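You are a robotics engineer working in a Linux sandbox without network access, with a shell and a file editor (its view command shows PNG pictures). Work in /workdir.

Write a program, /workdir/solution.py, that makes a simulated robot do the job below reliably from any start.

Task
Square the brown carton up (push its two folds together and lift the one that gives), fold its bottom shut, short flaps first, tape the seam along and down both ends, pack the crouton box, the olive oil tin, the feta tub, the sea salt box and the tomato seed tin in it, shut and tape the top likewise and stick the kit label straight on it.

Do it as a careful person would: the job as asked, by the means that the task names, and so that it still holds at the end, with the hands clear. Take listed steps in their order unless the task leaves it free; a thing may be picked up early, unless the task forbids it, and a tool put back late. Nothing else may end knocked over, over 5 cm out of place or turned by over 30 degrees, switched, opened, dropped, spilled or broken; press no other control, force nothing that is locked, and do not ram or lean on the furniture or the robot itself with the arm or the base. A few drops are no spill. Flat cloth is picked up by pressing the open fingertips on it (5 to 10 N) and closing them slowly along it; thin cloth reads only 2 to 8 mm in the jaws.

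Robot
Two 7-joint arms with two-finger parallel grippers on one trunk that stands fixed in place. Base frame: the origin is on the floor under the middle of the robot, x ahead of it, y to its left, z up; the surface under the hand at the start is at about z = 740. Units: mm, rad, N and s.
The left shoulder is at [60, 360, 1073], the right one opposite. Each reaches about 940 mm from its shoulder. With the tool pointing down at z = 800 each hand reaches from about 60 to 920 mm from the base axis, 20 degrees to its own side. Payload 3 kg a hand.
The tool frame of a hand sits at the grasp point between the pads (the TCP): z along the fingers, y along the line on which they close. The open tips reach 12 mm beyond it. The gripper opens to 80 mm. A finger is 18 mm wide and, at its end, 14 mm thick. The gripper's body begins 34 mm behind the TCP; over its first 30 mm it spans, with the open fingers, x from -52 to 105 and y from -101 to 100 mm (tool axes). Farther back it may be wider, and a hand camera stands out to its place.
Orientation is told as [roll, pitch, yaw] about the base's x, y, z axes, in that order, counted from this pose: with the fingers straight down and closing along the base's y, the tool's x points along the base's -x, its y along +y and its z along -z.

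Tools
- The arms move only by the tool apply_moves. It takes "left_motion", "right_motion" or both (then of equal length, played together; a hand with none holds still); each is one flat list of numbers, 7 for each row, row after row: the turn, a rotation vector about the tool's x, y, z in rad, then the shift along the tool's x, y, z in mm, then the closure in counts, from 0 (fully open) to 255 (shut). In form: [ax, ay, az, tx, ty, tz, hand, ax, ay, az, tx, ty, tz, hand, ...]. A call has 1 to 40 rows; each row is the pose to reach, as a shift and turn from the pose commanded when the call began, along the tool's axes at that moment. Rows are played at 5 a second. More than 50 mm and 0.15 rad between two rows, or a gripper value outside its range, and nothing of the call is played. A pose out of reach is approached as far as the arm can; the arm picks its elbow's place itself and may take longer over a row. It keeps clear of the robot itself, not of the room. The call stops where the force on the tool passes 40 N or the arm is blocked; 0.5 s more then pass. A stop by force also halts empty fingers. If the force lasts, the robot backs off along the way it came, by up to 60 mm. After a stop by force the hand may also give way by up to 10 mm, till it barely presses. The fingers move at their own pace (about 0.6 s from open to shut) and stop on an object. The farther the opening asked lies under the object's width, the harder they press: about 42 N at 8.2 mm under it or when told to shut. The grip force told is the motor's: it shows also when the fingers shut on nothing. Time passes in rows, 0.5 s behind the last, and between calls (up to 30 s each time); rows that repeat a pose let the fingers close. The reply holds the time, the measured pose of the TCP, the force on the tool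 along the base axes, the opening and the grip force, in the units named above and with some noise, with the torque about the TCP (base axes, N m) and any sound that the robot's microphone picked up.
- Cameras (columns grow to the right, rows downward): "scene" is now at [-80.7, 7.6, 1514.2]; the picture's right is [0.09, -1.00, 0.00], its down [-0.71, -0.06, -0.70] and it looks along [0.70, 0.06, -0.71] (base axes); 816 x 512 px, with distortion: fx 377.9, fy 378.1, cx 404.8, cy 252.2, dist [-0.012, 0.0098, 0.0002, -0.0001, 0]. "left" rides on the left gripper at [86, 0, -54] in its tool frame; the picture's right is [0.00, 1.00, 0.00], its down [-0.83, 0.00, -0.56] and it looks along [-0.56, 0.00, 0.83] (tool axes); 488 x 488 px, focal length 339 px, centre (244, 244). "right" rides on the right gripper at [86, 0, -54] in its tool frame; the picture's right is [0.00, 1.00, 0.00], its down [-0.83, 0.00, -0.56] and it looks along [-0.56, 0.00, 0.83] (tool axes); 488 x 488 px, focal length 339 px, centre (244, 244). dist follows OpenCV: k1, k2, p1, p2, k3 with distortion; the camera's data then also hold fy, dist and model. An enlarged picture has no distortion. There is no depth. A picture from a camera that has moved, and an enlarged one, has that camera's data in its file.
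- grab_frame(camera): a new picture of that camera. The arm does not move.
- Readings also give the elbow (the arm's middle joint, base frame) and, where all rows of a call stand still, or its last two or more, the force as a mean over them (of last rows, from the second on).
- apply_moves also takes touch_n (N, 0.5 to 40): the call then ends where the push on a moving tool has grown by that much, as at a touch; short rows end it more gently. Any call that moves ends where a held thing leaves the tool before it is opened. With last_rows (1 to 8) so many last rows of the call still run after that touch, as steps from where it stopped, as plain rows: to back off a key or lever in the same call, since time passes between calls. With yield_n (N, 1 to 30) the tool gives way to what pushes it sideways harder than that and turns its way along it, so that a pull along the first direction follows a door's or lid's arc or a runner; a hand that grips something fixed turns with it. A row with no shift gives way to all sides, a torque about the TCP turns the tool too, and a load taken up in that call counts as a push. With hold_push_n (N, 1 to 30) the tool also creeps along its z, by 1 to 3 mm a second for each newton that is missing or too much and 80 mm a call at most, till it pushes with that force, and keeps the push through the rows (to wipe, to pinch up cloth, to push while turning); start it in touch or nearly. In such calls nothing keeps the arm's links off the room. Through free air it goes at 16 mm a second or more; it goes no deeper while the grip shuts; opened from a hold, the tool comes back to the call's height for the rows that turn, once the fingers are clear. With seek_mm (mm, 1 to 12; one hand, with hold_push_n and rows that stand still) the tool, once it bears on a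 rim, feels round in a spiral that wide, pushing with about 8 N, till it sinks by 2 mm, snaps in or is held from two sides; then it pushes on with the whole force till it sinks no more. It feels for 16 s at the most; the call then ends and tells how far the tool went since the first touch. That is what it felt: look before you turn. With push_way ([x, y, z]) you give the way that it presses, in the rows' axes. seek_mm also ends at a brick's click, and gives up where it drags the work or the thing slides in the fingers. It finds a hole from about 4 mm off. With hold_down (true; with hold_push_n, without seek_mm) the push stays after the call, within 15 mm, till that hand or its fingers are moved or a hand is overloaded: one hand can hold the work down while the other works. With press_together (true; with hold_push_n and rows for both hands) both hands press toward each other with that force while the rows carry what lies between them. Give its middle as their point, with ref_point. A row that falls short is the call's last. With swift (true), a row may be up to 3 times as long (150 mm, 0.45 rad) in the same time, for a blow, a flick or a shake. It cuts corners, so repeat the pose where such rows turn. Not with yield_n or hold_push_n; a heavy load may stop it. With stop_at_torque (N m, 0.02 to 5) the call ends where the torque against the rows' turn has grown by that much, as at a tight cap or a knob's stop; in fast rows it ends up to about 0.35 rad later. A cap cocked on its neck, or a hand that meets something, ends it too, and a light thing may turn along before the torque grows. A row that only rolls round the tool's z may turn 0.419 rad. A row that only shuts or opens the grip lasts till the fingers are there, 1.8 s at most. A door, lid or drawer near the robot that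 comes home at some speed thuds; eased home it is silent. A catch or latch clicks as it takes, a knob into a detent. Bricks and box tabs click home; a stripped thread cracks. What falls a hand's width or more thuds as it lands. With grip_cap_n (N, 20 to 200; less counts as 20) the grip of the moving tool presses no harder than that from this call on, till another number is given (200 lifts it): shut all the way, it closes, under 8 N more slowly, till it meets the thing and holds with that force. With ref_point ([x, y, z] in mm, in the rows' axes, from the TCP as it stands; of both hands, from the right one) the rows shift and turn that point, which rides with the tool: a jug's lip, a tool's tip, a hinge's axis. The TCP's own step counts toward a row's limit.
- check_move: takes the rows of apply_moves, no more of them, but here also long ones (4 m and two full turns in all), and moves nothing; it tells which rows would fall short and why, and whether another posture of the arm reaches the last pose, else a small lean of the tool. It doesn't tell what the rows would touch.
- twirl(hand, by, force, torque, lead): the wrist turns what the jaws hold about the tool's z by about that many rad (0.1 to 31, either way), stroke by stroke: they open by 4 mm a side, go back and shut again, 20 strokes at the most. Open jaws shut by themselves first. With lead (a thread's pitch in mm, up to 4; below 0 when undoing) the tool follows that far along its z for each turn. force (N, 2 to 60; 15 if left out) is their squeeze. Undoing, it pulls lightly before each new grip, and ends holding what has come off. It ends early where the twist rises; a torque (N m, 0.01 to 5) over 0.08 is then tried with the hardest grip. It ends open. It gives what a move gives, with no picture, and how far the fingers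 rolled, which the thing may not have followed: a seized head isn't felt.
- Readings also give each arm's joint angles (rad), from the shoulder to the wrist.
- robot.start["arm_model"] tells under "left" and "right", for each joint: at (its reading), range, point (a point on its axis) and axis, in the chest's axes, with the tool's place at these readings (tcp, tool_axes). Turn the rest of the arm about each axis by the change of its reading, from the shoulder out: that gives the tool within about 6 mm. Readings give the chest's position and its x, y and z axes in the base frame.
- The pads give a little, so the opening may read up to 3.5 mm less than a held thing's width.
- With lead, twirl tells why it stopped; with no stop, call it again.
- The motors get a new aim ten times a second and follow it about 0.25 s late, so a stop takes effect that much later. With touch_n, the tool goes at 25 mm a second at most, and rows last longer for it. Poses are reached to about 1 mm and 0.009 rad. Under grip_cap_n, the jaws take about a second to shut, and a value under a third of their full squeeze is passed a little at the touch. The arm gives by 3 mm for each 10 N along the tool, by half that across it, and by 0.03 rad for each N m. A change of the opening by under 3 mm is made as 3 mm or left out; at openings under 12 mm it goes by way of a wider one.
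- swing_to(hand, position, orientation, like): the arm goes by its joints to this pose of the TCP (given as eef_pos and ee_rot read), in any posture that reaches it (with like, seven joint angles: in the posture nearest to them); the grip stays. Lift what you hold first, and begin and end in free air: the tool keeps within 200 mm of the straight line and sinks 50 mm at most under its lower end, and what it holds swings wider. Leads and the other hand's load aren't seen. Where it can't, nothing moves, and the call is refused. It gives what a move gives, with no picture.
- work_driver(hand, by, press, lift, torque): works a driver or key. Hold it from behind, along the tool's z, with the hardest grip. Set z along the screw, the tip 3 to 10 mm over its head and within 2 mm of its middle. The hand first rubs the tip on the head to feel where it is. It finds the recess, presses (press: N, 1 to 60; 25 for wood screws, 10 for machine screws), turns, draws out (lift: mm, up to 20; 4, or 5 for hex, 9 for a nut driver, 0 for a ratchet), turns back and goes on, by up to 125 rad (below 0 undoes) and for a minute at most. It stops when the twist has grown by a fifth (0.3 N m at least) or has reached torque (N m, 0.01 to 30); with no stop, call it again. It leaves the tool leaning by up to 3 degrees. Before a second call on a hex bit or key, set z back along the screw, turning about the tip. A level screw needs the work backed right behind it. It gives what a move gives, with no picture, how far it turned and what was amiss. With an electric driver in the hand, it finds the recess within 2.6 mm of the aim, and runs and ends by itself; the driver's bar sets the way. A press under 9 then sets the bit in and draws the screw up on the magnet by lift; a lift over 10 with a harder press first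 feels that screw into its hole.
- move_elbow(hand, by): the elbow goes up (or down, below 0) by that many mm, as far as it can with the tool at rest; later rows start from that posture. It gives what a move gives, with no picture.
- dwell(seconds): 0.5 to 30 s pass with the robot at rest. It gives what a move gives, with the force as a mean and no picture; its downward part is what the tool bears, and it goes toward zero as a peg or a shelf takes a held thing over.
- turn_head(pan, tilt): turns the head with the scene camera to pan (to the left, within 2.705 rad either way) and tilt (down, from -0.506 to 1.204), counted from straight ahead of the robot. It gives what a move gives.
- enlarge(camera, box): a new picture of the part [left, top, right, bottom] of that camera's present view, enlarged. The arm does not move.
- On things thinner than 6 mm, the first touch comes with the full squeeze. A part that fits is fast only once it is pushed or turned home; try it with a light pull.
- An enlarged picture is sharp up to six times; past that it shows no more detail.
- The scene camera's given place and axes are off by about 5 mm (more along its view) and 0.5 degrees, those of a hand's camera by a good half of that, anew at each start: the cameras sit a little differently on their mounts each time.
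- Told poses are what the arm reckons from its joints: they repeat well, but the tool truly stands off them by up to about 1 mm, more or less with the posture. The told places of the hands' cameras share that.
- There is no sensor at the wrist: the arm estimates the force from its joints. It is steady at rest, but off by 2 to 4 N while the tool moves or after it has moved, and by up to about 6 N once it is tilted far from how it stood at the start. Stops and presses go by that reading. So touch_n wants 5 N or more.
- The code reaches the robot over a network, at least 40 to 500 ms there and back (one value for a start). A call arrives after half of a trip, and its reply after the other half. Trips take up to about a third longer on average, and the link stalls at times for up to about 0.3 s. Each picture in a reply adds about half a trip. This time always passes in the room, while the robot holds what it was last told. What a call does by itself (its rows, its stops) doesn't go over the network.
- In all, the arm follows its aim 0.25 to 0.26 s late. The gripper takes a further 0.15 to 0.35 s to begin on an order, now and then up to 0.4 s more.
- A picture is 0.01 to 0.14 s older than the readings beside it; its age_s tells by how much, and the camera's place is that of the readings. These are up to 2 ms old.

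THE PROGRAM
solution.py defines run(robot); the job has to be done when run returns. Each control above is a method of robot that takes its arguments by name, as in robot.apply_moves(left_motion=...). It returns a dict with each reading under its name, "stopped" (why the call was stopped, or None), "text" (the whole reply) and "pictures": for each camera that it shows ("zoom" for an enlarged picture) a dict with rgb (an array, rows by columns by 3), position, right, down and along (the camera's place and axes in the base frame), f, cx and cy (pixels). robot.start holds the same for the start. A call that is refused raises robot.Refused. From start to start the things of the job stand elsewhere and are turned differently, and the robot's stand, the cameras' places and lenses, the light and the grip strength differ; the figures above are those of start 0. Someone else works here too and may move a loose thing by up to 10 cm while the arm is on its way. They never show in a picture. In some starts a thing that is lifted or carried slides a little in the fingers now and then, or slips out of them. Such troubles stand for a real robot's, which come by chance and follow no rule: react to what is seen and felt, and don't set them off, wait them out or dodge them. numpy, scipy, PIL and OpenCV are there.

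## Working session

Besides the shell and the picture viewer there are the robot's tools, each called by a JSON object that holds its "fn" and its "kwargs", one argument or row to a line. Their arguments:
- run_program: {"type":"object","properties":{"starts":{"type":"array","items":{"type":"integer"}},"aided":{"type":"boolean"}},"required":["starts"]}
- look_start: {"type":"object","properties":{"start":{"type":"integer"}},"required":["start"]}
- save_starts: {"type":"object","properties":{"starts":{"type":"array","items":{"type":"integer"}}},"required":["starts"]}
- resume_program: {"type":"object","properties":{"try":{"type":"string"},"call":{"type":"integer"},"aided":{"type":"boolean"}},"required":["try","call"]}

Start 0 reads:
time: 0.0
left_eef_pos: [482.0, 446.1, 1074.8]
left_ee_rot: [-0.002, 0.002, 0.005]
left_ft_force: [0.0, 0.0, 0.0]
left_torque: [0.0, 0.0, 0.0]
left_opening: 79.9
left_finger_force: 0.2
left_joint angles: [-0.218, -0.354, 0.016, 2.436, 0.009, 1.061, -0.204]
left_elbow: [29.0, 352.2, 1398.1]
right_eef_pos: [406.8, -56.6, 1050.0]
right_ee_rot: [0.0, 0.0, 0.0]
right_ft_force: [0.0, 0.0, 0.0]
right_torque: [0.0, 0.0, 0.0]
right_opening: 79.9
right_finger_force: 0.0
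right_joint angles: [0.609, -0.237, 0.105, 2.389, 0.03, 0.988, 0.696]
right_elbow: [60.1, -350.0, 1398.9]
chest position: [0.0, -0.2, 1072.9]
chest axes: [[1.0, 0.0004, 0.0], [-0.0004, 1.0, 0.0], [0.0, 0.0, 1.0]]
head pan, tilt: [0.091, 0.789]
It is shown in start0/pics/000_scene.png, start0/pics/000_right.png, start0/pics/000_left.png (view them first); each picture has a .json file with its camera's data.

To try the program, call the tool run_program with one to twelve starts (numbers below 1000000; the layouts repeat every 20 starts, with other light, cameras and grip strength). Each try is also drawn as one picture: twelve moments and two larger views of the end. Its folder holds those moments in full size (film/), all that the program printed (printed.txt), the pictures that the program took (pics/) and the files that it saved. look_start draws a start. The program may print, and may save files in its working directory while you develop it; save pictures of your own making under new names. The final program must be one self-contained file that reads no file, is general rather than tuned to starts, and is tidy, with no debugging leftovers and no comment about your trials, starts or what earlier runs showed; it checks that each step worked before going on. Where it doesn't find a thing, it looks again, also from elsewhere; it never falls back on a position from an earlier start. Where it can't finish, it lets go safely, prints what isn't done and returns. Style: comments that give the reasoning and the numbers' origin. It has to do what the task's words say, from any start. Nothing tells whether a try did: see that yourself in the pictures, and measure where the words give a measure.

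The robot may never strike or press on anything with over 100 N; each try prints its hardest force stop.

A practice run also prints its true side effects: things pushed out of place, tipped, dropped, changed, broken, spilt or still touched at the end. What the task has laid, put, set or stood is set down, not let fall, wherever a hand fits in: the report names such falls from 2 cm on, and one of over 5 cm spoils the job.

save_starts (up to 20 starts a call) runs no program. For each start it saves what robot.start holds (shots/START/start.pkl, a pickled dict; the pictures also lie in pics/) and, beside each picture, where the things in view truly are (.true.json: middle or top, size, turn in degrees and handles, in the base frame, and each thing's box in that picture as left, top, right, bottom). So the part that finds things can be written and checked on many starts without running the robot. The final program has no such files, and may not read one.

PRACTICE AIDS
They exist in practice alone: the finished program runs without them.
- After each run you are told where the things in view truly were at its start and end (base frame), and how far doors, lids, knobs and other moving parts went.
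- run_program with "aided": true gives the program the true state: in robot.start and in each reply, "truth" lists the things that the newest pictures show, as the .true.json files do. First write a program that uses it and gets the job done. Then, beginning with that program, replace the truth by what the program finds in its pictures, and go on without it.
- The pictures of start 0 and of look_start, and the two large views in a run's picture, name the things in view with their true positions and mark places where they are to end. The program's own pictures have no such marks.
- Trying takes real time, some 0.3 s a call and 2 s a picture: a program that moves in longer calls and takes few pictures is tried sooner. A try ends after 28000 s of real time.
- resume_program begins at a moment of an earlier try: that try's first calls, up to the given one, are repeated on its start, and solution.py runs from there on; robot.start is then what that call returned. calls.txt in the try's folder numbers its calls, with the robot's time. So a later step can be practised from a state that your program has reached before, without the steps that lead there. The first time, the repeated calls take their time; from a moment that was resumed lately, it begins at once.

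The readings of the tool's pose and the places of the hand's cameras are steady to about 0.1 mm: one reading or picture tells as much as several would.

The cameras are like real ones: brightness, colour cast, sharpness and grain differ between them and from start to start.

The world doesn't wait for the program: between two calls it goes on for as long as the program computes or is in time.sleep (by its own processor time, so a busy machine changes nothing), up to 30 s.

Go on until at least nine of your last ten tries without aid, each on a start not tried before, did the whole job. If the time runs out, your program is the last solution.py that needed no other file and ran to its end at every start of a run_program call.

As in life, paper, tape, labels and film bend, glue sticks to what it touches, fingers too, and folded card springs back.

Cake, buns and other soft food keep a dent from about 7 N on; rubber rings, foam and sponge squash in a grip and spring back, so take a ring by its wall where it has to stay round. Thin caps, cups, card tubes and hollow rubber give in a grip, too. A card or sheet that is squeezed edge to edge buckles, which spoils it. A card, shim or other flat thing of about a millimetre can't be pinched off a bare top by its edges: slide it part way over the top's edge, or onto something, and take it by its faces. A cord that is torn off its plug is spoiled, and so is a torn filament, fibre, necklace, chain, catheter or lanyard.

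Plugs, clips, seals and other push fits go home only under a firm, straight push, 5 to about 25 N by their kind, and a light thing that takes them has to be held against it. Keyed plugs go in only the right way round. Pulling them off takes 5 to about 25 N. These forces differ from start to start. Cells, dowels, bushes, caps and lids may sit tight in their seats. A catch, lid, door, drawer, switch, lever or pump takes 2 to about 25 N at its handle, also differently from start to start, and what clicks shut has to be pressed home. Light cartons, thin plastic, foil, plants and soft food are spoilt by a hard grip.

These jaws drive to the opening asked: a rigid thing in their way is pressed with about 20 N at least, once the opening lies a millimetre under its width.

```bash
cd /workdir; ls -laR . | head -50; nproc; free -g; python3 -c "import cv2, scipy, numpy; print(cv2.__version__, scipy.__version__, numpy.__version__)"; python3 --version
```

```text
.:
total 16
drwxr-xr-x  4 agent agent 4096 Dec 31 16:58 .
drwxr-xr-x 22 root  root  4096 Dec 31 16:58 ..
drwxr-xr-x  2 agent agent 4096 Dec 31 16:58 pics
drwxr-xr-x  3 agent agent 4096 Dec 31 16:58 start0

./pics:
total 8
drwxr-xr-x 2 agent agent 4096 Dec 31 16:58 .
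drwxr-xr-x 4 agent agent 4096 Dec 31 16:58 ..

./start0:
total 12
drwxr-xr-x 3 agent agent 4096 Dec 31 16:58 .
drwxr-xr-x 4 agent agent 4096 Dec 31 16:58 ..
drwxr-xr-x 2 agent agent 4096 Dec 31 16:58 pics

./start0/pics:
total 1312
drwxr-xr-x 2 agent agent   4096 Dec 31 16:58 .
drwxr-xr-x 3 agent agent   4096 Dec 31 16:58 ..
-rw-r--r-- 1 agent agent    194 Jan  1  1970 000_left.json
-rw-r--r-- 1 agent agent 374239 Jan  1  1970 000_left.png
-rw-r--r-- 1 agent agent    194 Jan  1  1970 000_right.json
-rw-r--r-- 1 agent agent 309716 Jan  1  1970 000_right.png
-rw-r--r-- 1 agent agent    269 Jan  1  1970 000_scene.json
-rw-r--r-- 1 agent agent 632745 Jan  1  1970 000_scene.png
2
               total        used        free      shared  buff/cache   available
Mem:               3           0           3           0           0           3
Swap:              0           0           0
4.12.0 1.16.1 2.3.5
Python 3.13.15
```

View /workdir/start0/pics/000_scene.png

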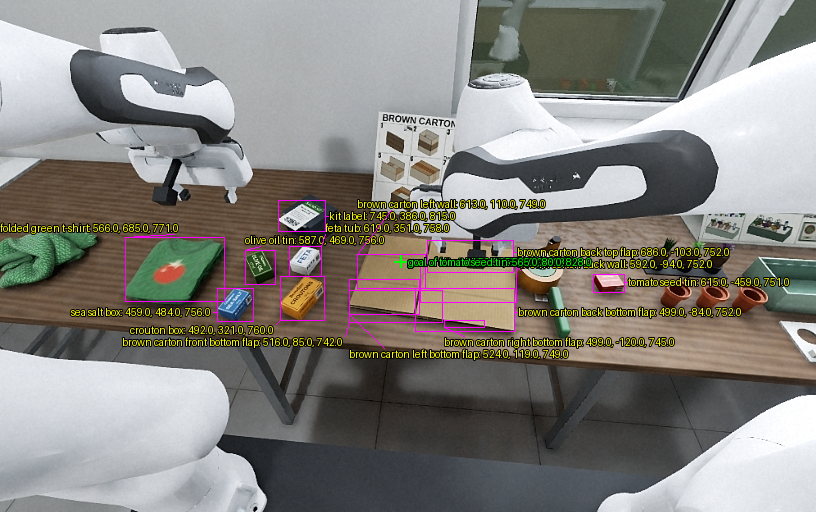

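View /workdir/start0/pics/000_right.png

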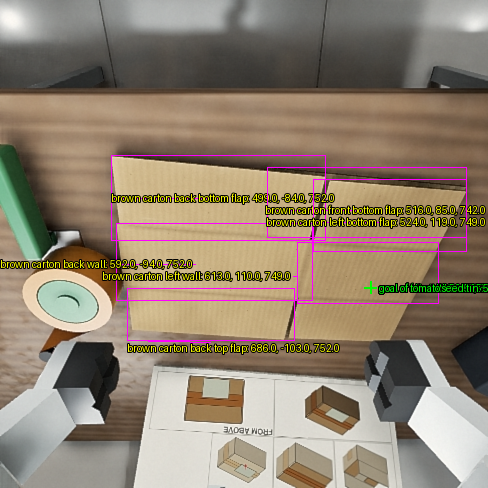

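View /workdir/start0/pics/000_left.png

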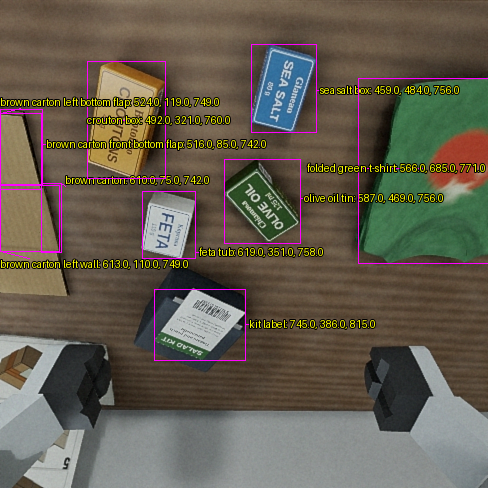

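{"fn": "save_starts", "kwargs": {
  "starts": [0,1,2,3,4,5,6,7,8,9,10,11,12,13,14,15,16,17,18,19]
}}

```text
shots/0: start.pkl, pics/000_scene.true.json, pics/000_right.true.json, pics/000_left.true.json
shots/1: start.pkl, pics/000_scene.true.json, pics/000_right.true.json, pics/000_left.true.json
shots/2: start.pkl, pics/000_scene.true.json, pics/000_right.true.json, pics/000_left.true.json
shots/3: start.pkl, pics/000_scene.true.json, pics/000_right.true.json, pics/000_left.true.json
shots/4: start.pkl, pics/000_scene.true.json, pics/000_right.true.json, pics/000_left.true.json
shots/5: start.pkl, pics/000_scene.true.json, pics/000_right.true.json, pics/000_left.true.json
shots/6: start.pkl, pics/000_scene.true.json, pics/000_right.true.json, pics/000_left.true.json
shots/7: start.pkl, pics/000_scene.true.json, pics/000_right.true.json, pics/000_left.true.json
shots/8: start.pkl, pics/000_scene.true.json, pics/000_right.true.json, pics/000_left.true.json
shots/9: start.pkl, pics/000_scene.true.json, pics/000_right.true.json, pics/000_left.true.json
shots/10: start.pkl, pics/000_scene.true.json, pics/000_right.true.json, pics/000_left.true.json
shots/11: start.pkl, pics/000_scene.true.json, pics/000_right.true.json, pics/000_left.true.json
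shots/12: start.pkl, pics/000_scene.true.json, pics/000_right.true.json, pics/000_left.true.json
shots/13: start.pkl, pics/000_scene.true.json, pics/000_right.true.json, pics/000_left.true.json
shots/14: start.pkl, pics/000_scene.true.json, pics/000_right.true.json, pics/000_left.true.json
shots/15: start.pkl, pics/000_scene.true.json, pics/000_right.true.json, pics/000_left.true.json
shots/16: start.pkl, pics/000_scene.true.json, pics/000_right.true.json, pics/000_left.true.json
shots/17: start.pkl, pics/000_scene.true.json, pics/000_right.true.json, pics/000_left.true.json
shots/18: start.pkl, pics/000_scene.true.json, pics/000_right.true.json, pics/000_left.true.json
shots/19: start.pkl, pics/000_scene.true.json, pics/000_right.true.json, pics/000_left.true.json
```

```bash
cd /workdir; cat start0/pics/*.json
```

```text
{"position": [395.9, 446.6, 1128.9], "right": [-0.0045, 1.0, -0.0012], "down": [0.8275, 0.0044, 0.5615], "along": [0.5615, 0.0015, -0.8275], "f": 339.4, "cx": 244.0, "cy": 244.0, "age_s": 0.028}{"position": [320.4, -55.7, 1103.8], "right": [-0.0003, 1.0, 0.0011], "down": [0.8264, -0.0004, 0.5631], "along": [0.5631, 0.0012, -0.8264], "f": 339.4, "cx": 244.0, "cy": 244.0, "age_s": 0.044}{"position": [-80.7, 7.6, 1514.2], "right": [0.0915, -0.9958, 0.0], "down": [-0.707, -0.0649, -0.7043], "along": [0.7013, 0.0644, -0.71], "f": 377.9, "cx": 404.8, "cy": 252.2, "fy": 378.1, "dist": [-0.012, 0.0098, 0.0002, -0.0001, 0], "model": "radial", "age_s": 0.044}
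```

```bash
cd /workdir; ls shots/0 shots/0/pics; python3 -c "
import json,pickle
d=json.load(open('shots/0/pics/000_scene.true.json'))
print(type(d))
for t in (d if isinstance(d,list) else d.items()): print(t)
s=pickle.load(open('shots/0/start.pkl','rb'))
for k,v in s.items():
    if k!='pictures': print(k,':',v)
"
```

```text
shots/0:
pics
start.pkl

shots/0/pics:
000_left.json
000_left.png
000_left.true.json
000_right.json
000_right.png
000_right.true.json
000_scene.json
000_scene.png
000_scene.true.json
<class 'dict'>
('time_s', 0.0)
('things', [{'name': 'brown carton', 'centre': [610.0, 75.0, 742.0], 'size': [240.0, 101.0, 4.0], 'yaw': -96.0, 'tilt': 0, 'foot_top_z': [740.0, 743.0]}, {'name': 'crouton box', 'centre': [492.0, 321.0, 760.0], 'size': [100.0, 54.0, 40.0], 'yaw': -22.0, 'tilt': 0, 'foot_top_z': [740.0, 780.0], 'box': [280, 276, 324, 320]}, {'name': 'brown carton inside', 'top': [565.0, 80.0, 828.0], 'size': [228.0, 158.0], 'yaw': -96.0}, {'name': 'olive oil tin', 'centre': [587.0, 469.0, 756.0], 'size': [90.0, 50.0, 32.0], 'yaw': -142.0, 'tilt': 0, 'foot_top_z': [740.0, 772.0], 'box': [245, 250, 275, 284]}, {'name': 'feta tub', 'centre': [619.0, 351.0, 758.0], 'size': [70.0, 52.0, 36.0], 'yaw': -16.0, 'tilt': 0, 'foot_top_z': [740.0, 776.0], 'box': [289, 246, 321, 276]}, {'name': 'sea salt box', 'centre': [459.0, 484.0, 756.0], 'size': [70.0, 46.0, 32.0], 'yaw': -13.0, 'tilt': 0, 'foot_top_z': [740.0, 772.0], 'box': [217, 288, 253, 321]}, {'name': 'tomato seed tin', 'centre': [615.0, -459.0, 751.0], 'size': [60.0, 42.0, 22.0], 'yaw': -80.0, 'tilt': 0, 'foot_top_z': [740.0, 762.0], 'box': [593, 274, 624, 292]}, {'name': 'kit label', 'centre': [745.0, 386.0, 815.0], 'size': [76.0, 114.0, 0.0], 'yaw': -123.0, 'tilt': 0, 'foot_top_z': [814.0, 816.0], 'box':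 [278, 200, 325, 231]}, {'name': 'brown carton back bottom flap', 'centre': [499.0, -84.0, 752.0], 'handles': [[460.0, -120.0, 752.0]], 'moves': 'turns', 'axis': [-0.1, -0.99, 0.0], 'pivot': [542.0, -89.0, 752.0], 'now': 0.0, 'shut_open': [90.0, 0.0], 'box': [415, 288, 514, 331]}, {'name': 'brown carton right bottom flap', 'centre': [499.0, -120.0, 745.0], 'handles': [[467.0, -89.0, 744.0]], 'moves': 'turns', 'axis': [0.1, 0.99, -0.03], 'pivot': [542.0, -124.0, 745.0], 'now': -0.0, 'shut_open': [90.0, 0.0], 'box': [444, 320, 484, 327]}, {'name': 'brown carton back wall', 'centre': [592.0, -94.0, 752.0], 'moves': 'turns', 'axis': [-0.99, 0.1, 0.0], 'pivot': [580.0, -213.0, 750.0], 'now': 178.0, 'shut_open': [90.0, 0.0], 'box': [420, 260, 516, 302]}, {'name': 'brown carton front bottom flap', 'centre': [516.0, 85.0, 742.0], 'handles': [[486.0, 127.0, 742.0]], 'moves': 'turns', 'axis': [0.1, 0.99, 0.0], 'pivot': [559.0, 80.0, 742.0], 'now': 0.0, 'shut_open': [90.0, 0.0], 'box': [349, 290, 442, 322]}, {'name': 'brown carton left bottom flap', 'centre': [524.0, 119.0, 749.0], 'handles': [[486.0, 96.0, 750.0]], 'moves': 'turns', 'axis': [-0.1, -0.99, 0.03], 'pivot': [567.0, 115.0, 749.0], 'now': 0.0, 'shut_open': [90.0, 0.0], 'box': [349, 279, 419, 314]}, {'name': 'folded green t-shirt', 'centre': [566.0, 685.0, 771.0], 'size': [189.0, 229.0, 21.0], 'yaw': -89.0, 'tilt': 0, 'foot_top_z': [758.0, 783.0], 'box': [125, 237, 224, 301]}, {'name': 'brown carton left wall', 'centre': [613.0, 110.0, 749.0], 'moves': 'turns', 'axis': [-0.99, 0.1, 0.0], 'pivot': [604.0, 25.0, 750.0], 'now': 2.0, 'shut_open': [90.0, 0.0], 'box': [357, 254, 425, 288]}, {'name': 'brown carton back top flap', 'centre': [686.0, -103.0, 752.0], 'handles': [[720.0, -107.0, 752.0]], 'moves': 'turns', 'axis': [0.1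, 0.99, 0.0], 'pivot': [643.0, -99.0, 752.0], 'now': 0.0, 'shut_open': [90.0, 0.0], 'box': [427, 240, 513, 272]}])
stopped : None
text : time: 0.0
left_eef_pos: [482.0, 446.1, 1074.8]
left_ee_rot: [-0.002, 0.002, 0.005]
left_ft_force: [0.0, 0.0, 0.0]
left_torque: [0.0, 0.0, 0.0]
left_opening: 79.9
left_finger_force: 0.2
left_joint angles: [-0.218, -0.354, 0.016, 2.436, 0.009, 1.061, -0.204]
left_elbow: [29.0, 352.2, 1398.1]
right_eef_pos: [406.8, -56.6, 1050.0]
right_ee_rot: [0.0, 0.0, 0.0]
right_ft_force: [0.0, 0.0, 0.0]
right_torque: [0.0, 0.0, 0.0]
right_opening: 79.9
right_finger_force: 0.0
right_joint angles: [0.609, -0.237, 0.105, 2.389, 0.03, 0.988, 0.696]
right_elbow: [60.1, -350.0, 1398.9]
chest position: [0.0, -0.2, 1072.9]
chest axes: [[1.0, 0.0004, 0.0], [-0.0004, 1.0, 0.0], [0.0, 0.0, 1.0]]
head pan, tilt: [0.091, 0.789]
time : 0.0
left_eef_pos : [482.0, 446.1, 1074.8]
left_ee_rot : [-0.002, 0.002, 0.005]
left_ft_force : [0.0, 0.0, 0.0]
left_torque : [0.0, 0.0, 0.0]
left_opening : 79.9
left_finger_force : 0.2
left_joint angles : [-0.218, -0.354, 0.016, 2.436, 0.009, 1.061, -0.204]
left_elbow : [29.0, 352.2, 1398.1]
right_eef_pos : [406.8, -56.6, 1050.0]
right_ee_rot : [0.0, 0.0, 0.0]
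right_ft_force : [0.0, 0.0, 0.0]
right_torque : [0.0, 0.0, 0.0]
right_opening : 79.9
right_finger_force : 0.0
right_joint angles : [0.609, -0.237, 0.105, 2.389, 0.03, 0.988, 0.696]
right_elbow : [60.1, -350.0, 1398.9]
chest position : [0.0, -0.2, 1072.9]
chest axes : [[1.0, 0.0004, 0.0], [-0.0004, 1.0, 0.0], [0.0, 0.0, 1.0]]
head pan, tilt : [0.091, 0.789]
arm_model : {'left': {'at': [-0.21799, -0.35395, 0.01536, 2.43631, 0.00803, 1.06081, -0.20351], 'range': [[-2.86234, 2.86234], [-1.72788, 1.72788], [-2.86234, 2.86234], [0.10472, 3.03687], [-2.86234, 2.86234], [-0.57596, 3.12414], [-3.64774, 2.07694]], 'point': [[60.0, 360.0, 0.0], [60.0, 360.0, 0.0], [-46.9, 336.3, 296.4], [28.9, 351.8, 325.0], [396.2, 428.3, 208.9], [396.2, 428.3, 208.9], [482.2, 446.2, 101.8]], 'axis': [[0.0, 0.0, -1.0], [-0.2163, 0.9763, 0.0], [0.3383, 0.075, -0.938], [-0.2022, 0.9793, 0.0053], [-0.8534, -0.1788, 0.4897], [-0.206, 0.9785, -0.0017], [0.0013, 0.002, 1.0]], 'slides': [False, False, False, False, False, False, False], 'tcp': [482.1, 446.0, 1.8], 'tool_axes': [[-1.0, -0.004, 0.0013], [-0.004, 1.0, -0.002], [-0.0013, -0.002, -1.0]]}, 'right': {'at': [0.60964, -0.23702, 0.10489, 2.38936, 0.0295, 0.98716, 0.69569], 'range': [[-2.86234, 2.86234], [-1.72788, 1.72788], [-2.86234, 2.86234], [0.10472, 3.03687], [-2.86234, 2.86234], [-0.57596, 3.12414], [-3.64774, 2.07694]], 'point': [[60.0, -360.0, 0.0], [60.0, -360.0, 0.0], [-0.8, -402.5, 307.2], [59.6, -349.7, 326.4], [339.1, -113.4, 184.0], [339.1, -113.4, 184.0], [406.7, -56.9, 77.1]], 'axis': [[0.0, 0.0, 1.0], [-0.5726, 0.8198, 0.0], [-0.1925, -0.1344, 0.972], [-0.6529, 0.7571, -0.0246], [0.6411, 0.535, -0.5503], [-0.6407, 0.7678, 0.0], [0.0007, 0.0006, -1.0]], 'slides': [False, False, False, False, False, False, False], 'tcp': [406.8, -56.9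, -22.9], 'tool_axes': [[-1.0, 0.0003, -0.0007], [0.0002, 1.0, 0.0006], [0.0007, 0.0006, -1.0]]}}
```

```bash
cd /workdir; python3 -c "
import json,pickle
for i in range(20):
    print('---',i)
    seen={}
    for c in ['scene','left','right']:
        d=json.load(open(f'shots/{i}/pics/000_{c}.true.json'))
        for t in d['things']: seen[t['name']]=t
    for n,t in seen.items():
        if 'flap' in n or 'wall' in n: continue
        print('  ',n,t.get('centre',t.get('top')),t.get('size'),t.get('yaw'),t.get('tilt'),t.get('foot_top_z'))
    s=pickle.load(open(f'shots/{i}/start.pkl','rb'))
    print('   L',s['left_eef_pos'],'R',s['right_eef_pos'],s['chest position'],s['head pan, tilt'])
"
python3 -c "
import cv2,numpy as np
ims=[cv2.imread(f'/workdir/shots/{i}/pics/000_scene.png') for i in range(20)]
for k in range(5):
    m=np.vstack([np.hstack(ims[4*k:4*k+2]),np.hstack(ims[4*k+2:4*k+4])])
    cv2.imwrite(f'/tmp/m{k}.png',m)
"
```

```text
--- 0
   brown carton [610.0, 75.0, 742.0] [240.0, 101.0, 4.0] -96.0 0 [740.0, 743.0]
   crouton box [492.0, 321.0, 760.0] [100.0, 54.0, 40.0] -22.0 0 [740.0, 780.0]
   brown carton inside [565.0, 80.0, 828.0] [228.0, 158.0] -96.0 None None
   olive oil tin [587.0, 469.0, 756.0] [90.0, 50.0, 32.0] -142.0 0 [740.0, 772.0]
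   feta tub [619.0, 351.0, 758.0] [70.0, 52.0, 36.0] -16.0 0 [740.0, 776.0]
   sea salt box [459.0, 484.0, 756.0] [70.0, 46.0, 32.0] -13.0 0 [740.0, 772.0]
   tomato seed tin [615.0, -459.0, 751.0] [60.0, 42.0, 22.0] -80.0 0 [740.0, 762.0]
   kit label [745.0, 386.0, 815.0] [76.0, 114.0, 0.0] -123.0 0 [814.0, 816.0]
   folded green t-shirt [566.0, 685.0, 771.0] [189.0, 229.0, 21.0] -89.0 0 [758.0, 783.0]
   L [482.0, 446.1, 1074.8] R [406.8, -56.6, 1050.0] [0.0, -0.2, 1072.9] [0.091, 0.789]
--- 1
   brown carton [510.0, 135.0, 742.0] [240.0, 101.0, 4.0] -79.0 0 [740.0, 743.0]
   crouton box [337.0, 300.0, 760.0] [100.0, 54.0, 40.0] -90.0 0 [740.0, 780.0]
   brown carton inside [467.0, 127.0, 828.0] [228.0, 158.0] -79.0 None None
   olive oil tin [407.0, 422.0, 756.0] [90.0, 50.0, 32.0] 167.0 0 [740.0, 772.0]
   feta tub [436.0, 326.0, 758.0] [70.0, 52.0, 36.0] 173.0 0 [740.0, 776.0]
   sea salt box [517.0, 467.0, 756.0] [70.0, 46.0, 32.0] 128.0 0 [740.0, 772.0]
   tomato seed tin [409.0, -481.0, 751.0] [60.0, 42.0, 22.0] 133.0 0 [740.0, 762.0]
   kit label [630.0, 371.0, 815.0] [76.0, 114.0, 0.0] -110.0 0 [814.0, 816.0]
   L [407.5, 363.8, 1060.1] R [520.8, 5.3, 1040.0] [0.1, 0.2, 1073.2] [-0.106, 0.97]
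--- 2
   crouton box [381.0, 219.0, 760.0] [100.0, 54.0, 40.0] -172.0 0 [740.0, 780.0]
   brown carton inside [424.0, 55.0, 828.0] [228.0, 158.0] -90.0 None None
   olive oil tin [372.0, 395.0, 756.0] [90.0, 50.0, 32.0] -105.0 0 [740.0, 772.0]
   feta tub [470.0, 442.0, 758.0] [70.0, 52.0, 36.0] 61.0 0 [740.0, 776.0]
   sea salt box [500.0, 321.0, 756.0] [70.0, 46.0, 32.0] -105.0 0 [740.0, 772.0]
   tomato seed tin [444.0, -480.0, 751.0] [60.0, 42.0, 22.0] -121.0 0 [740.0, 762.0]
   kit label [604.0, 300.0, 815.0] [76.0, 114.0, 0.0] -90.0 0 [814.0, 816.0]
   label feeder [630.0, 300.0, 777.0] [120.0, 118.0, 75.0] -90.0 0 [740.0, 815.0]
   L [535.4, 431.0, 1068.2] R [483.0, -42.2, 997.1] [0.1, -0.1, 1073.2] [0.016, 0.894]
--- 3
   brown carton [474.0, 64.0, 742.0] [240.0, 101.0, 4.0] -72.0 0 [740.0, 743.0]
   crouton box [367.0, 305.0, 760.0] [100.0, 54.0, 40.0] 94.0 0 [740.0, 780.0]
   brown carton inside [432.0, 50.0, 828.0] [228.0, 158.0] -72.0 None None
   olive oil tin [340.0, 504.0, 756.0] [90.0, 50.0, 32.0] 75.0 0 [740.0, 772.0]
   feta tub [682.0, 144.0, 758.0] [70.0, 52.0, 36.0] -105.0 0 [740.0, 776.0]
   sea salt box [514.0, 451.0, 756.0] [70.0, 46.0, 32.0] 94.0 0 [740.0, 772.0]
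   tomato seed tin [341.0, -470.0, 751.0] [60.0, 42.0, 22.0] -102.0 0 [740.0, 762.0]
   kit label [624.0, 312.0, 815.0] [76.0, 114.0, 0.0] -86.0 0 [814.0, 816.0]
   label feeder [650.0, 314.0, 777.0] [120.0, 118.0, 75.0] -86.0 0 [740.0, 815.0]
   L [546.6, 413.6, 1069.1] R [482.1, -51.3, 1031.5] [-0.0, 0.1, 1073.0] [0.058, 0.918]
--- 4
   crouton box [308.0, 208.0, 760.0] [100.0, 54.0, 40.0] 171.0 0 [740.0, 780.0]
   brown carton inside [374.0, 5.0, 828.0] [228.0, 158.0] -90.0 None None
   olive oil tin [323.0, 390.0, 756.0] [90.0, 50.0, 32.0] 52.0 0 [740.0, 772.0]
   feta tub [449.0, 220.0, 758.0] [70.0, 52.0, 36.0] -157.0 0 [740.0, 776.0]
   sea salt box [461.0, 337.0, 756.0] [70.0, 46.0, 32.0] -136.0 0 [740.0, 772.0]
   tomato seed tin [303.0, -574.0, 751.0] [60.0, 42.0, 22.0] -4.0 0 [740.0, 762.0]
   kit label [554.0, 250.0, 815.0] [76.0, 114.0, 0.0] -90.0 0 [814.0, 816.0]
   leaflet [793.0, -110.0, 873.0] [420.0, 193.0, 265.0] -90.0 0 [740.0, 1005.0]
   label feeder [580.0, 250.0, 777.0] [120.0, 118.0, 75.0] -90.0 0 [740.0, 815.0]
   green tape gun [448.0, -406.0, 769.0] [307.0, 125.0, 58.0] 2.0 0 [740.0, 798.0]
   L [613.2, 336.5, 1060.3] R [596.8, -147.1, 998.4] [-0.2, -0.1, 1073.0] [-0.169, 1.03]
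--- 5
   brown carton [441.0, 158.0, 742.0] [240.0, 101.0, 4.0] -83.0 0 [740.0, 743.0]
   crouton box [444.0, 377.0, 760.0] [100.0, 54.0, 40.0] -10.0 0 [740.0, 780.0]
   brown carton inside [396.0, 153.0, 828.0] [228.0, 158.0] -83.0 None None
   olive oil tin [410.0, 487.0, 756.0] [90.0, 50.0, 32.0] -56.0 0 [740.0, 772.0]
   feta tub [586.0, 334.0, 758.0] [70.0, 52.0, 36.0] 7.0 0 [740.0, 776.0]
   sea salt box [511.0, 492.0, 756.0] [70.0, 46.0, 32.0] 11.0 0 [740.0, 772.0]
   tomato seed tin [452.0, -438.0, 751.0] [60.0, 42.0, 22.0] -84.0 0 [740.0, 762.0]
   kit label [633.0, 450.0, 815.0] [76.0, 114.0, 0.0] -90.0 0 [814.0, 816.0]
   label feeder [659.0, 451.0, 777.0] [120.0, 118.0, 75.0] -90.0 0 [740.0, 815.0]
   L [451.0, 427.7, 1002.5] R [483.5, 37.4, 1039.9] [-0.1, 0.1, 1073.1] [0.113, 0.89]
--- 6
   brown carton [439.0, 71.0, 742.0] [240.0, 101.0, 4.0] -76.0 0 [740.0, 743.0]
   crouton box [488.0, 268.0, 760.0] [100.0, 54.0, 40.0] 18.0 0 [740.0, 780.0]
   brown carton inside [395.0, 61.0, 828.0] [228.0, 158.0] -76.0 None None
   olive oil tin [455.0, 385.0, 756.0] [90.0, 50.0, 32.0] 98.0 0 [740.0, 772.0]
   feta tub [560.0, 428.0, 758.0] [70.0, 52.0, 36.0] 161.0 0 [740.0, 776.0]
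   sea salt box [661.0, 156.0, 756.0] [70.0, 46.0, 32.0] -101.0 0 [740.0, 772.0]
   tomato seed tin [422.0, -479.0, 751.0] [60.0, 42.0, 22.0] -116.0 0 [740.0, 762.0]
   kit label [695.0, 320.0, 815.0] [76.0, 114.0, 0.0] -115.0 0 [814.0, 816.0]
   green tape gun [564.0, -299.0, 769.0] [307.0, 125.0, 58.0] -20.0 0 [740.0, 798.0]
   folded green t-shirt [516.0, 635.0, 771.0] [189.0, 229.0, 21.0] -89.0 0 [758.0, 783.0]
   L [463.8, 393.9, 985.7] R [530.1, -84.5, 980.8] [-0.1, 0.0, 1073.2] [-0.037, 0.867]
--- 7
   brown carton [460.0, 118.0, 742.0] [240.0, 101.0, 4.0] -65.0 0 [740.0, 743.0]
   crouton box [435.0, 322.0, 760.0] [100.0, 54.0, 40.0] 87.0 0 [740.0, 780.0]
   brown carton inside [420.0, 99.0, 828.0] [228.0, 158.0] -65.0 None None
   olive oil tin [555.0, 365.0, 756.0] [90.0, 50.0, 32.0] 139.0 0 [740.0, 772.0]
   feta tub [640.0, 493.0, 758.0] [70.0, 52.0, 36.0] -170.0 0 [740.0, 776.0]
   sea salt box [410.0, 568.0, 756.0] [70.0, 46.0, 32.0] 32.0 0 [740.0, 772.0]
   tomato seed tin [560.0, -419.0, 751.0] [60.0, 42.0, 22.0] 141.0 0 [740.0, 762.0]
   kit label [695.0, 339.0, 815.0] [76.0, 114.0, 0.0] -71.0 0 [814.0, 816.0]
   green tape gun [562.0, -214.0, 769.0] [307.0, 125.0, 58.0] -11.0 0 [740.0, 798.0]
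   L [438.8, 381.6, 1000.0] R [554.7, -33.2, 983.0] [0.1, -0.1, 1073.0] [0.093, 0.864]
--- 8
   crouton box [461.0, 245.0, 760.0] [100.0, 54.0, 40.0] 66.0 0 [740.0, 780.0]
   brown carton inside [485.0, 23.0, 828.0] [228.0, 158.0] -89.0 None None
   olive oil tin [567.0, 353.0, 756.0] [90.0, 50.0, 32.0] -102.0 0 [740.0, 772.0]
   feta tub [562.0, 242.0, 758.0] [70.0, 52.0, 36.0] 115.0 0 [740.0, 776.0]
   sea salt box [752.0, 124.0, 756.0] [70.0, 46.0, 32.0] -23.0 0 [740.0, 772.0]
   tomato seed tin [453.0, -524.0, 751.0] [60.0, 42.0, 22.0] 164.0 0 [740.0, 762.0]
   kit label [698.0, 310.0, 815.0] [76.0, 114.0, 0.0] -94.0 0 [814.0, 816.0]
   label feeder [724.0, 308.0, 777.0] [120.0, 118.0, 75.0] -94.0 0 [740.0, 815.0]
   folded green t-shirt [569.0, 640.0, 750.0] [189.0, 229.0, 21.0] -91.0 0 [738.0, 762.0]
   L [586.7, 378.6, 990.7] R [606.4, -119.9, 1051.5] [0.2, -0.0, 1072.9] [-0.126, 0.852]
--- 9
   brown carton [529.0, 152.0, 742.0] [240.0, 101.0, 4.0] -73.0 0 [740.0, 743.0]
   crouton box [418.0, 368.0, 760.0] [100.0, 54.0, 40.0] -11.0 0 [740.0, 780.0]
   brown carton inside [487.0, 139.0, 828.0] [228.0, 158.0] -73.0 None None
   olive oil tin [629.0, 536.0, 756.0] [90.0, 50.0, 32.0] -41.0 0 [740.0, 772.0]
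   feta tub [414.0, 465.0, 758.0] [70.0, 52.0, 36.0] -56.0 0 [740.0, 776.0]
   sea salt box [588.0, 373.0, 756.0] [70.0, 46.0, 32.0] 86.0 0 [740.0, 772.0]
   tomato seed tin [461.0, -409.0, 751.0] [60.0, 42.0, 22.0] 2.0 0 [740.0, 762.0]
   kit label [720.0, 395.0, 815.0] [76.0, 114.0, 0.0] -126.0 0 [814.0, 816.0]
   green tape gun [537.0, -224.0, 769.0] [307.0, 125.0, 58.0] 23.0 0 [740.0, 798.0]
   L [383.8, 345.3, 1045.4] R [483.3, -44.9, 1043.4] [-0.1, -0.1, 1073.1] [0.103, 0.862]
--- 10
   brown carton [741.0, -154.0, 742.0] [240.0, 101.0, 4.0] -90.0 0 [740.0, 743.0]
   crouton box [746.0, 221.0, 760.0] [100.0, 54.0, 40.0] -165.0 0 [740.0, 780.0]
   brown carton inside [696.0, -155.0, 828.0] [228.0, 158.0] -90.0 None None
   olive oil tin [519.0, 145.0, 756.0] [90.0, 50.0, 32.0] -6.0 0 [740.0, 772.0]
   feta tub [544.0, -26.0, 758.0] [70.0, 52.0, 36.0] -50.0 0 [740.0, 776.0]
   sea salt box [631.0, 261.0, 756.0] [70.0, 46.0, 32.0] 43.0 0 [740.0, 772.0]
   tomato seed tin [497.0, -309.0, 751.0] [60.0, 42.0, 22.0] 132.0 0 [740.0, 762.0]
   kit label [774.0, 77.0, 815.0] [76.0, 114.0, 0.0] -104.0 0 [814.0, 816.0]
   folded green t-shirt [619.0, 440.0, 750.0] [189.0, 229.0, 21.0] -91.0 0 [738.0, 762.0]
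   label feeder [799.0, 71.0, 777.0] [120.0, 118.0, 75.0] -104.0 0 [740.0, 815.0]
   L [559.8, 194.1, 1033.2] R [475.3, -289.7, 1004.1] [0.2, -0.0, 1072.9] [-0.044, 0.796]
--- 11
   brown carton [419.0, 105.0, 742.0] [240.0, 101.0, 4.0] -90.0 0 [740.0, 743.0]
   crouton box [413.0, 291.0, 760.0] [100.0, 54.0, 40.0] 168.0 0 [740.0, 780.0]
   brown carton inside [374.0, 105.0, 828.0] [228.0, 158.0] -90.0 None None
   olive oil tin [321.0, 483.0, 756.0] [90.0, 50.0, 32.0] -131.0 0 [740.0, 772.0]
   feta tub [496.0, 473.0, 758.0] [70.0, 52.0, 36.0] -54.0 0 [740.0, 776.0]
   sea salt box [609.0, 171.0, 756.0] [70.0, 46.0, 32.0] 27.0 0 [740.0, 772.0]
   tomato seed tin [381.0, -463.0, 751.0] [60.0, 42.0, 22.0] 57.0 0 [740.0, 762.0]
   kit label [554.0, 350.0, 815.0] [76.0, 114.0, 0.0] -90.0 0 [814.0, 816.0]
   label feeder [580.0, 350.0, 777.0] [120.0, 118.0, 75.0] -90.0 0 [740.0, 815.0]
   leaflet [793.0, -10.0, 873.0] [420.0, 193.0, 265.0] -90.0 0 [740.0, 1005.0]
   folded green t-shirt [419.0, 689.0, 750.0] [189.0, 229.0, 21.0] -91.0 0 [738.0, 762.0]
   L [430.8, 435.0, 989.8] R [601.7, -0.9, 1085.1] [0.0, 0.1, 1073.1] [0.077, 0.937]
--- 12
   brown carton [619.0, 55.0, 742.0] [240.0, 101.0, 4.0] -90.0 0 [740.0, 743.0]
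   crouton box [534.0, 260.0, 760.0] [100.0, 54.0, 40.0] 0.0 0 [740.0, 780.0]
   brown carton inside [574.0, 55.0, 828.0] [228.0, 158.0] -90.0 None None
   olive oil tin [655.0, 313.0, 756.0] [90.0, 50.0, 32.0] -93.0 0 [740.0, 772.0]
   feta tub [575.0, 447.0, 758.0] [70.0, 52.0, 36.0] -165.0 0 [740.0, 776.0]
   sea salt box [730.0, 203.0, 756.0] [70.0, 46.0, 32.0] -1.0 0 [740.0, 772.0]
   tomato seed tin [470.0, -521.0, 751.0] [60.0, 42.0, 22.0] 21.0 0 [740.0, 762.0]
   kit label [754.0, 300.0, 815.0] [76.0, 114.0, 0.0] -90.0 0 [814.0, 816.0]
   green tape gun [648.0, -356.0, 769.0] [307.0, 125.0, 58.0] 2.0 0 [740.0, 798.0]
   L [519.1, 359.5, 1065.7] R [641.1, -149.5, 1030.0] [0.2, -0.1, 1072.9] [-0.014, 0.84]
--- 13
   brown carton [469.0, 5.0, 742.0] [240.0, 101.0, 4.0] -90.0 0 [740.0, 743.0]
   crouton box [374.0, 187.0, 760.0] [100.0, 54.0, 40.0] 36.0 0 [740.0, 780.0]
   brown carton inside [424.0, 5.0, 828.0] [228.0, 158.0] -90.0 None None
   olive oil tin [361.0, 344.0, 756.0] [90.0, 50.0, 32.0] -58.0 0 [740.0, 772.0]
   feta tub [463.0, 369.0, 758.0] [70.0, 52.0, 36.0] -172.0 0 [740.0, 776.0]
   sea salt box [513.0, 194.0, 756.0] [70.0, 46.0, 32.0] 99.0 0 [740.0, 772.0]
   tomato seed tin [400.0, -553.0, 751.0] [60.0, 42.0, 22.0] 172.0 0 [740.0, 762.0]
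   kit label [604.0, 250.0, 815.0] [76.0, 114.0, 0.0] -90.0 0 [814.0, 816.0]
   label feeder [630.0, 250.0, 777.0] [120.0, 118.0, 75.0] -90.0 0 [740.0, 815.0]
   L [601.7, 298.1, 1017.8] R [480.2, -73.0, 1042.7] [-0.1, -0.0, 1073.0] [-0.11, 0.929]
--- 14
   crouton box [441.0, 299.0, 760.0] [100.0, 54.0, 40.0] -103.0 0 [740.0, 780.0]
   brown carton inside [389.0, 59.0, 828.0] [228.0, 158.0] -88.0 None None
   olive oil tin [365.0, 485.0, 756.0] [90.0, 50.0, 32.0] 16.0 0 [740.0, 772.0]
   feta tub [673.0, 104.0, 758.0] [70.0, 52.0, 36.0] -51.0 0 [740.0, 776.0]
   sea salt box [501.0, 472.0, 756.0] [70.0, 46.0, 32.0] 175.0 0 [740.0, 772.0]
   tomato seed tin [386.0, -515.0, 751.0] [60.0, 42.0, 22.0] 0.0 0 [740.0, 762.0]
   kit label [580.0, 367.0, 815.0] [76.0, 114.0, 0.0] -98.0 0 [814.0, 816.0]
   green tape gun [493.0, -307.0, 769.0] [307.0, 125.0, 58.0] -10.0 0 [740.0, 798.0]
   label feeder [606.0, 363.0, 777.0] [120.0, 118.0, 75.0] -98.0 0 [740.0, 815.0]
   L [577.4, 387.9, 1086.2] R [533.0, -114.8, 992.5] [0.1, -0.1, 1073.0] [0.033, 0.901]
--- 15
   brown carton [531.0, 33.0, 742.0] [240.0, 101.0, 4.0] -67.0 0 [740.0, 743.0]
   crouton box [490.0, 248.0, 760.0] [100.0, 54.0, 40.0] -46.0 0 [740.0, 780.0]
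   brown carton inside [490.0, 16.0, 828.0] [228.0, 158.0] -67.0 None None
   olive oil tin [479.0, 348.0, 756.0] [90.0, 50.0, 32.0] 0.0 0 [740.0, 772.0]
   feta tub [601.0, 359.0, 758.0] [70.0, 52.0, 36.0] -175.0 0 [740.0, 776.0]
   sea salt box [460.0, 438.0, 756.0] [70.0, 46.0, 32.0] -67.0 0 [740.0, 772.0]
   tomato seed tin [452.0, -467.0, 751.0] [60.0, 42.0, 22.0] 76.0 0 [740.0, 762.0]
   kit label [732.0, 285.0, 815.0] [76.0, 114.0, 0.0] -69.0 0 [814.0, 816.0]
   label feeder [756.0, 295.0, 777.0] [120.0, 118.0, 75.0] -69.0 0 [740.0, 815.0]
   folded green t-shirt [569.0, 640.0, 750.0] [189.0, 229.0, 21.0] -91.0 0 [738.0, 762.0]
   L [549.5, 349.3, 997.4] R [406.1, -59.9, 1079.3] [-0.1, 0.1, 1073.0] [0.023, 0.834]
--- 16
   brown carton [604.0, 19.0, 742.0] [240.0, 101.0, 4.0] -86.0 0 [740.0, 743.0]
   crouton box [520.0, 271.0, 760.0] [100.0, 54.0, 40.0] 6.0 0 [740.0, 780.0]
   brown carton inside [559.0, 16.0, 828.0] [228.0, 158.0] -86.0 None None
   olive oil tin [401.0, -16.0, 756.0] [90.0, 50.0, 32.0] 63.0 0 [740.0, 772.0]
   feta tub [400.0, 352.0, 758.0] [70.0, 52.0, 36.0] -31.0 0 [740.0, 776.0]
   sea salt box [479.0, 440.0, 756.0] [70.0, 46.0, 32.0] 162.0 0 [740.0, 772.0]
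   tomato seed tin [470.0, -491.0, 751.0] [60.0, 42.0, 22.0] 132.0 0 [740.0, 762.0]
   kit label [718.0, 261.0, 815.0] [76.0, 114.0, 0.0] -106.0 0 [814.0, 816.0]
   green tape gun [576.0, -362.0, 769.0] [307.0, 125.0, 58.0] -1.0 0 [740.0, 798.0]
   leaflet [882.0, -53.0, 873.0] [420.0, 193.0, 265.0] -93.0 0 [740.0, 1005.0]
   L [543.6, 368.5, 1020.7] R [619.7, -162.6, 993.5] [0.1, 0.0, 1073.0] [0.026, 0.867]
--- 17
   brown carton [500.0, 13.0, 742.0] [240.0, 101.0, 4.0] -89.0 0 [740.0, 743.0]
   crouton box [500.0, 380.0, 760.0] [100.0, 54.0, 40.0] 73.0 0 [740.0, 780.0]
   brown carton inside [455.0, 12.0, 828.0] [228.0, 158.0] -89.0 None None
   olive oil tin [652.0, 407.0, 756.0] [90.0, 50.0, 32.0] -177.0 0 [740.0, 772.0]
   feta tub [573.0, 205.0, 758.0] [70.0, 52.0, 36.0] 180.0 0 [740.0, 776.0]
   sea salt box [402.0, 381.0, 756.0] [70.0, 46.0, 32.0] -8.0 0 [740.0, 772.0]
   tomato seed tin [601.0, -519.0, 751.0] [60.0, 42.0, 22.0] 91.0 0 [740.0, 762.0]
   kit label [736.0, 265.0, 815.0] [76.0, 114.0, 0.0] -71.0 0 [814.0, 816.0]
   L [574.2, 361.3, 1048.7] R [528.2, -89.9, 993.0] [-0.1, -0.1, 1073.0] [-0.096, 0.908]
--- 18
   brown carton [622.0, 84.0, 742.0] [240.0, 101.0, 4.0] -85.0 0 [740.0, 743.0]
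   crouton box [516.0, 283.0, 760.0] [100.0, 54.0, 40.0] 151.0 0 [740.0, 780.0]
   brown carton inside [578.0, 81.0, 828.0] [228.0, 158.0] -85.0 None None
   olive oil tin [446.0, 436.0, 756.0] [90.0, 50.0, 32.0] -56.0 0 [740.0, 772.0]
   feta tub [658.0, 319.0, 758.0] [70.0, 52.0, 36.0] -27.0 0 [740.0, 776.0]
   sea salt box [672.0, 451.0, 756.0] [70.0, 46.0, 32.0] 35.0 0 [740.0, 772.0]
   tomato seed tin [572.0, -492.0, 751.0] [60.0, 42.0, 22.0] -116.0 0 [740.0, 762.0]
   kit label [791.0, 322.0, 815.0] [76.0, 114.0, 0.0] -106.0 0 [814.0, 816.0]
   green tape gun [583.0, -273.0, 769.0] [307.0, 125.0, 58.0] 3.0 0 [740.0, 798.0]
   L [414.1, 318.9, 987.7] R [509.2, -81.7, 1041.8] [0.2, -0.1, 1072.9] [-0.026, 0.834]
--- 19
   brown carton [519.0, 205.0, 742.0] [240.0, 101.0, 4.0] -90.0 0 [740.0, 743.0]
   crouton box [580.0, 583.0, 760.0] [100.0, 54.0, 40.0] -88.0 0 [740.0, 780.0]
   brown carton inside [474.0, 205.0, 828.0] [228.0, 158.0] -90.0 None None
   olive oil tin [451.0, 560.0, 756.0] [90.0, 50.0, 32.0] -74.0 0 [740.0, 772.0]
   feta tub [538.0, 455.0, 758.0] [70.0, 52.0, 36.0] 91.0 0 [740.0, 776.0]
   sea salt box [467.0, 450.0, 756.0] [70.0, 46.0, 32.0] -105.0 0 [740.0, 772.0]
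   tomato seed tin [442.0, -364.0, 751.0] [60.0, 42.0, 22.0] 16.0 0 [740.0, 762.0]
   kit label [654.0, 450.0, 815.0] [76.0, 114.0, 0.0] -90.0 0 [814.0, 816.0]
   L [405.2, 535.4, 1035.1] R [478.8, 78.2, 1009.2] [0.1, -0.1, 1073.0] [0.15, 0.878]
```

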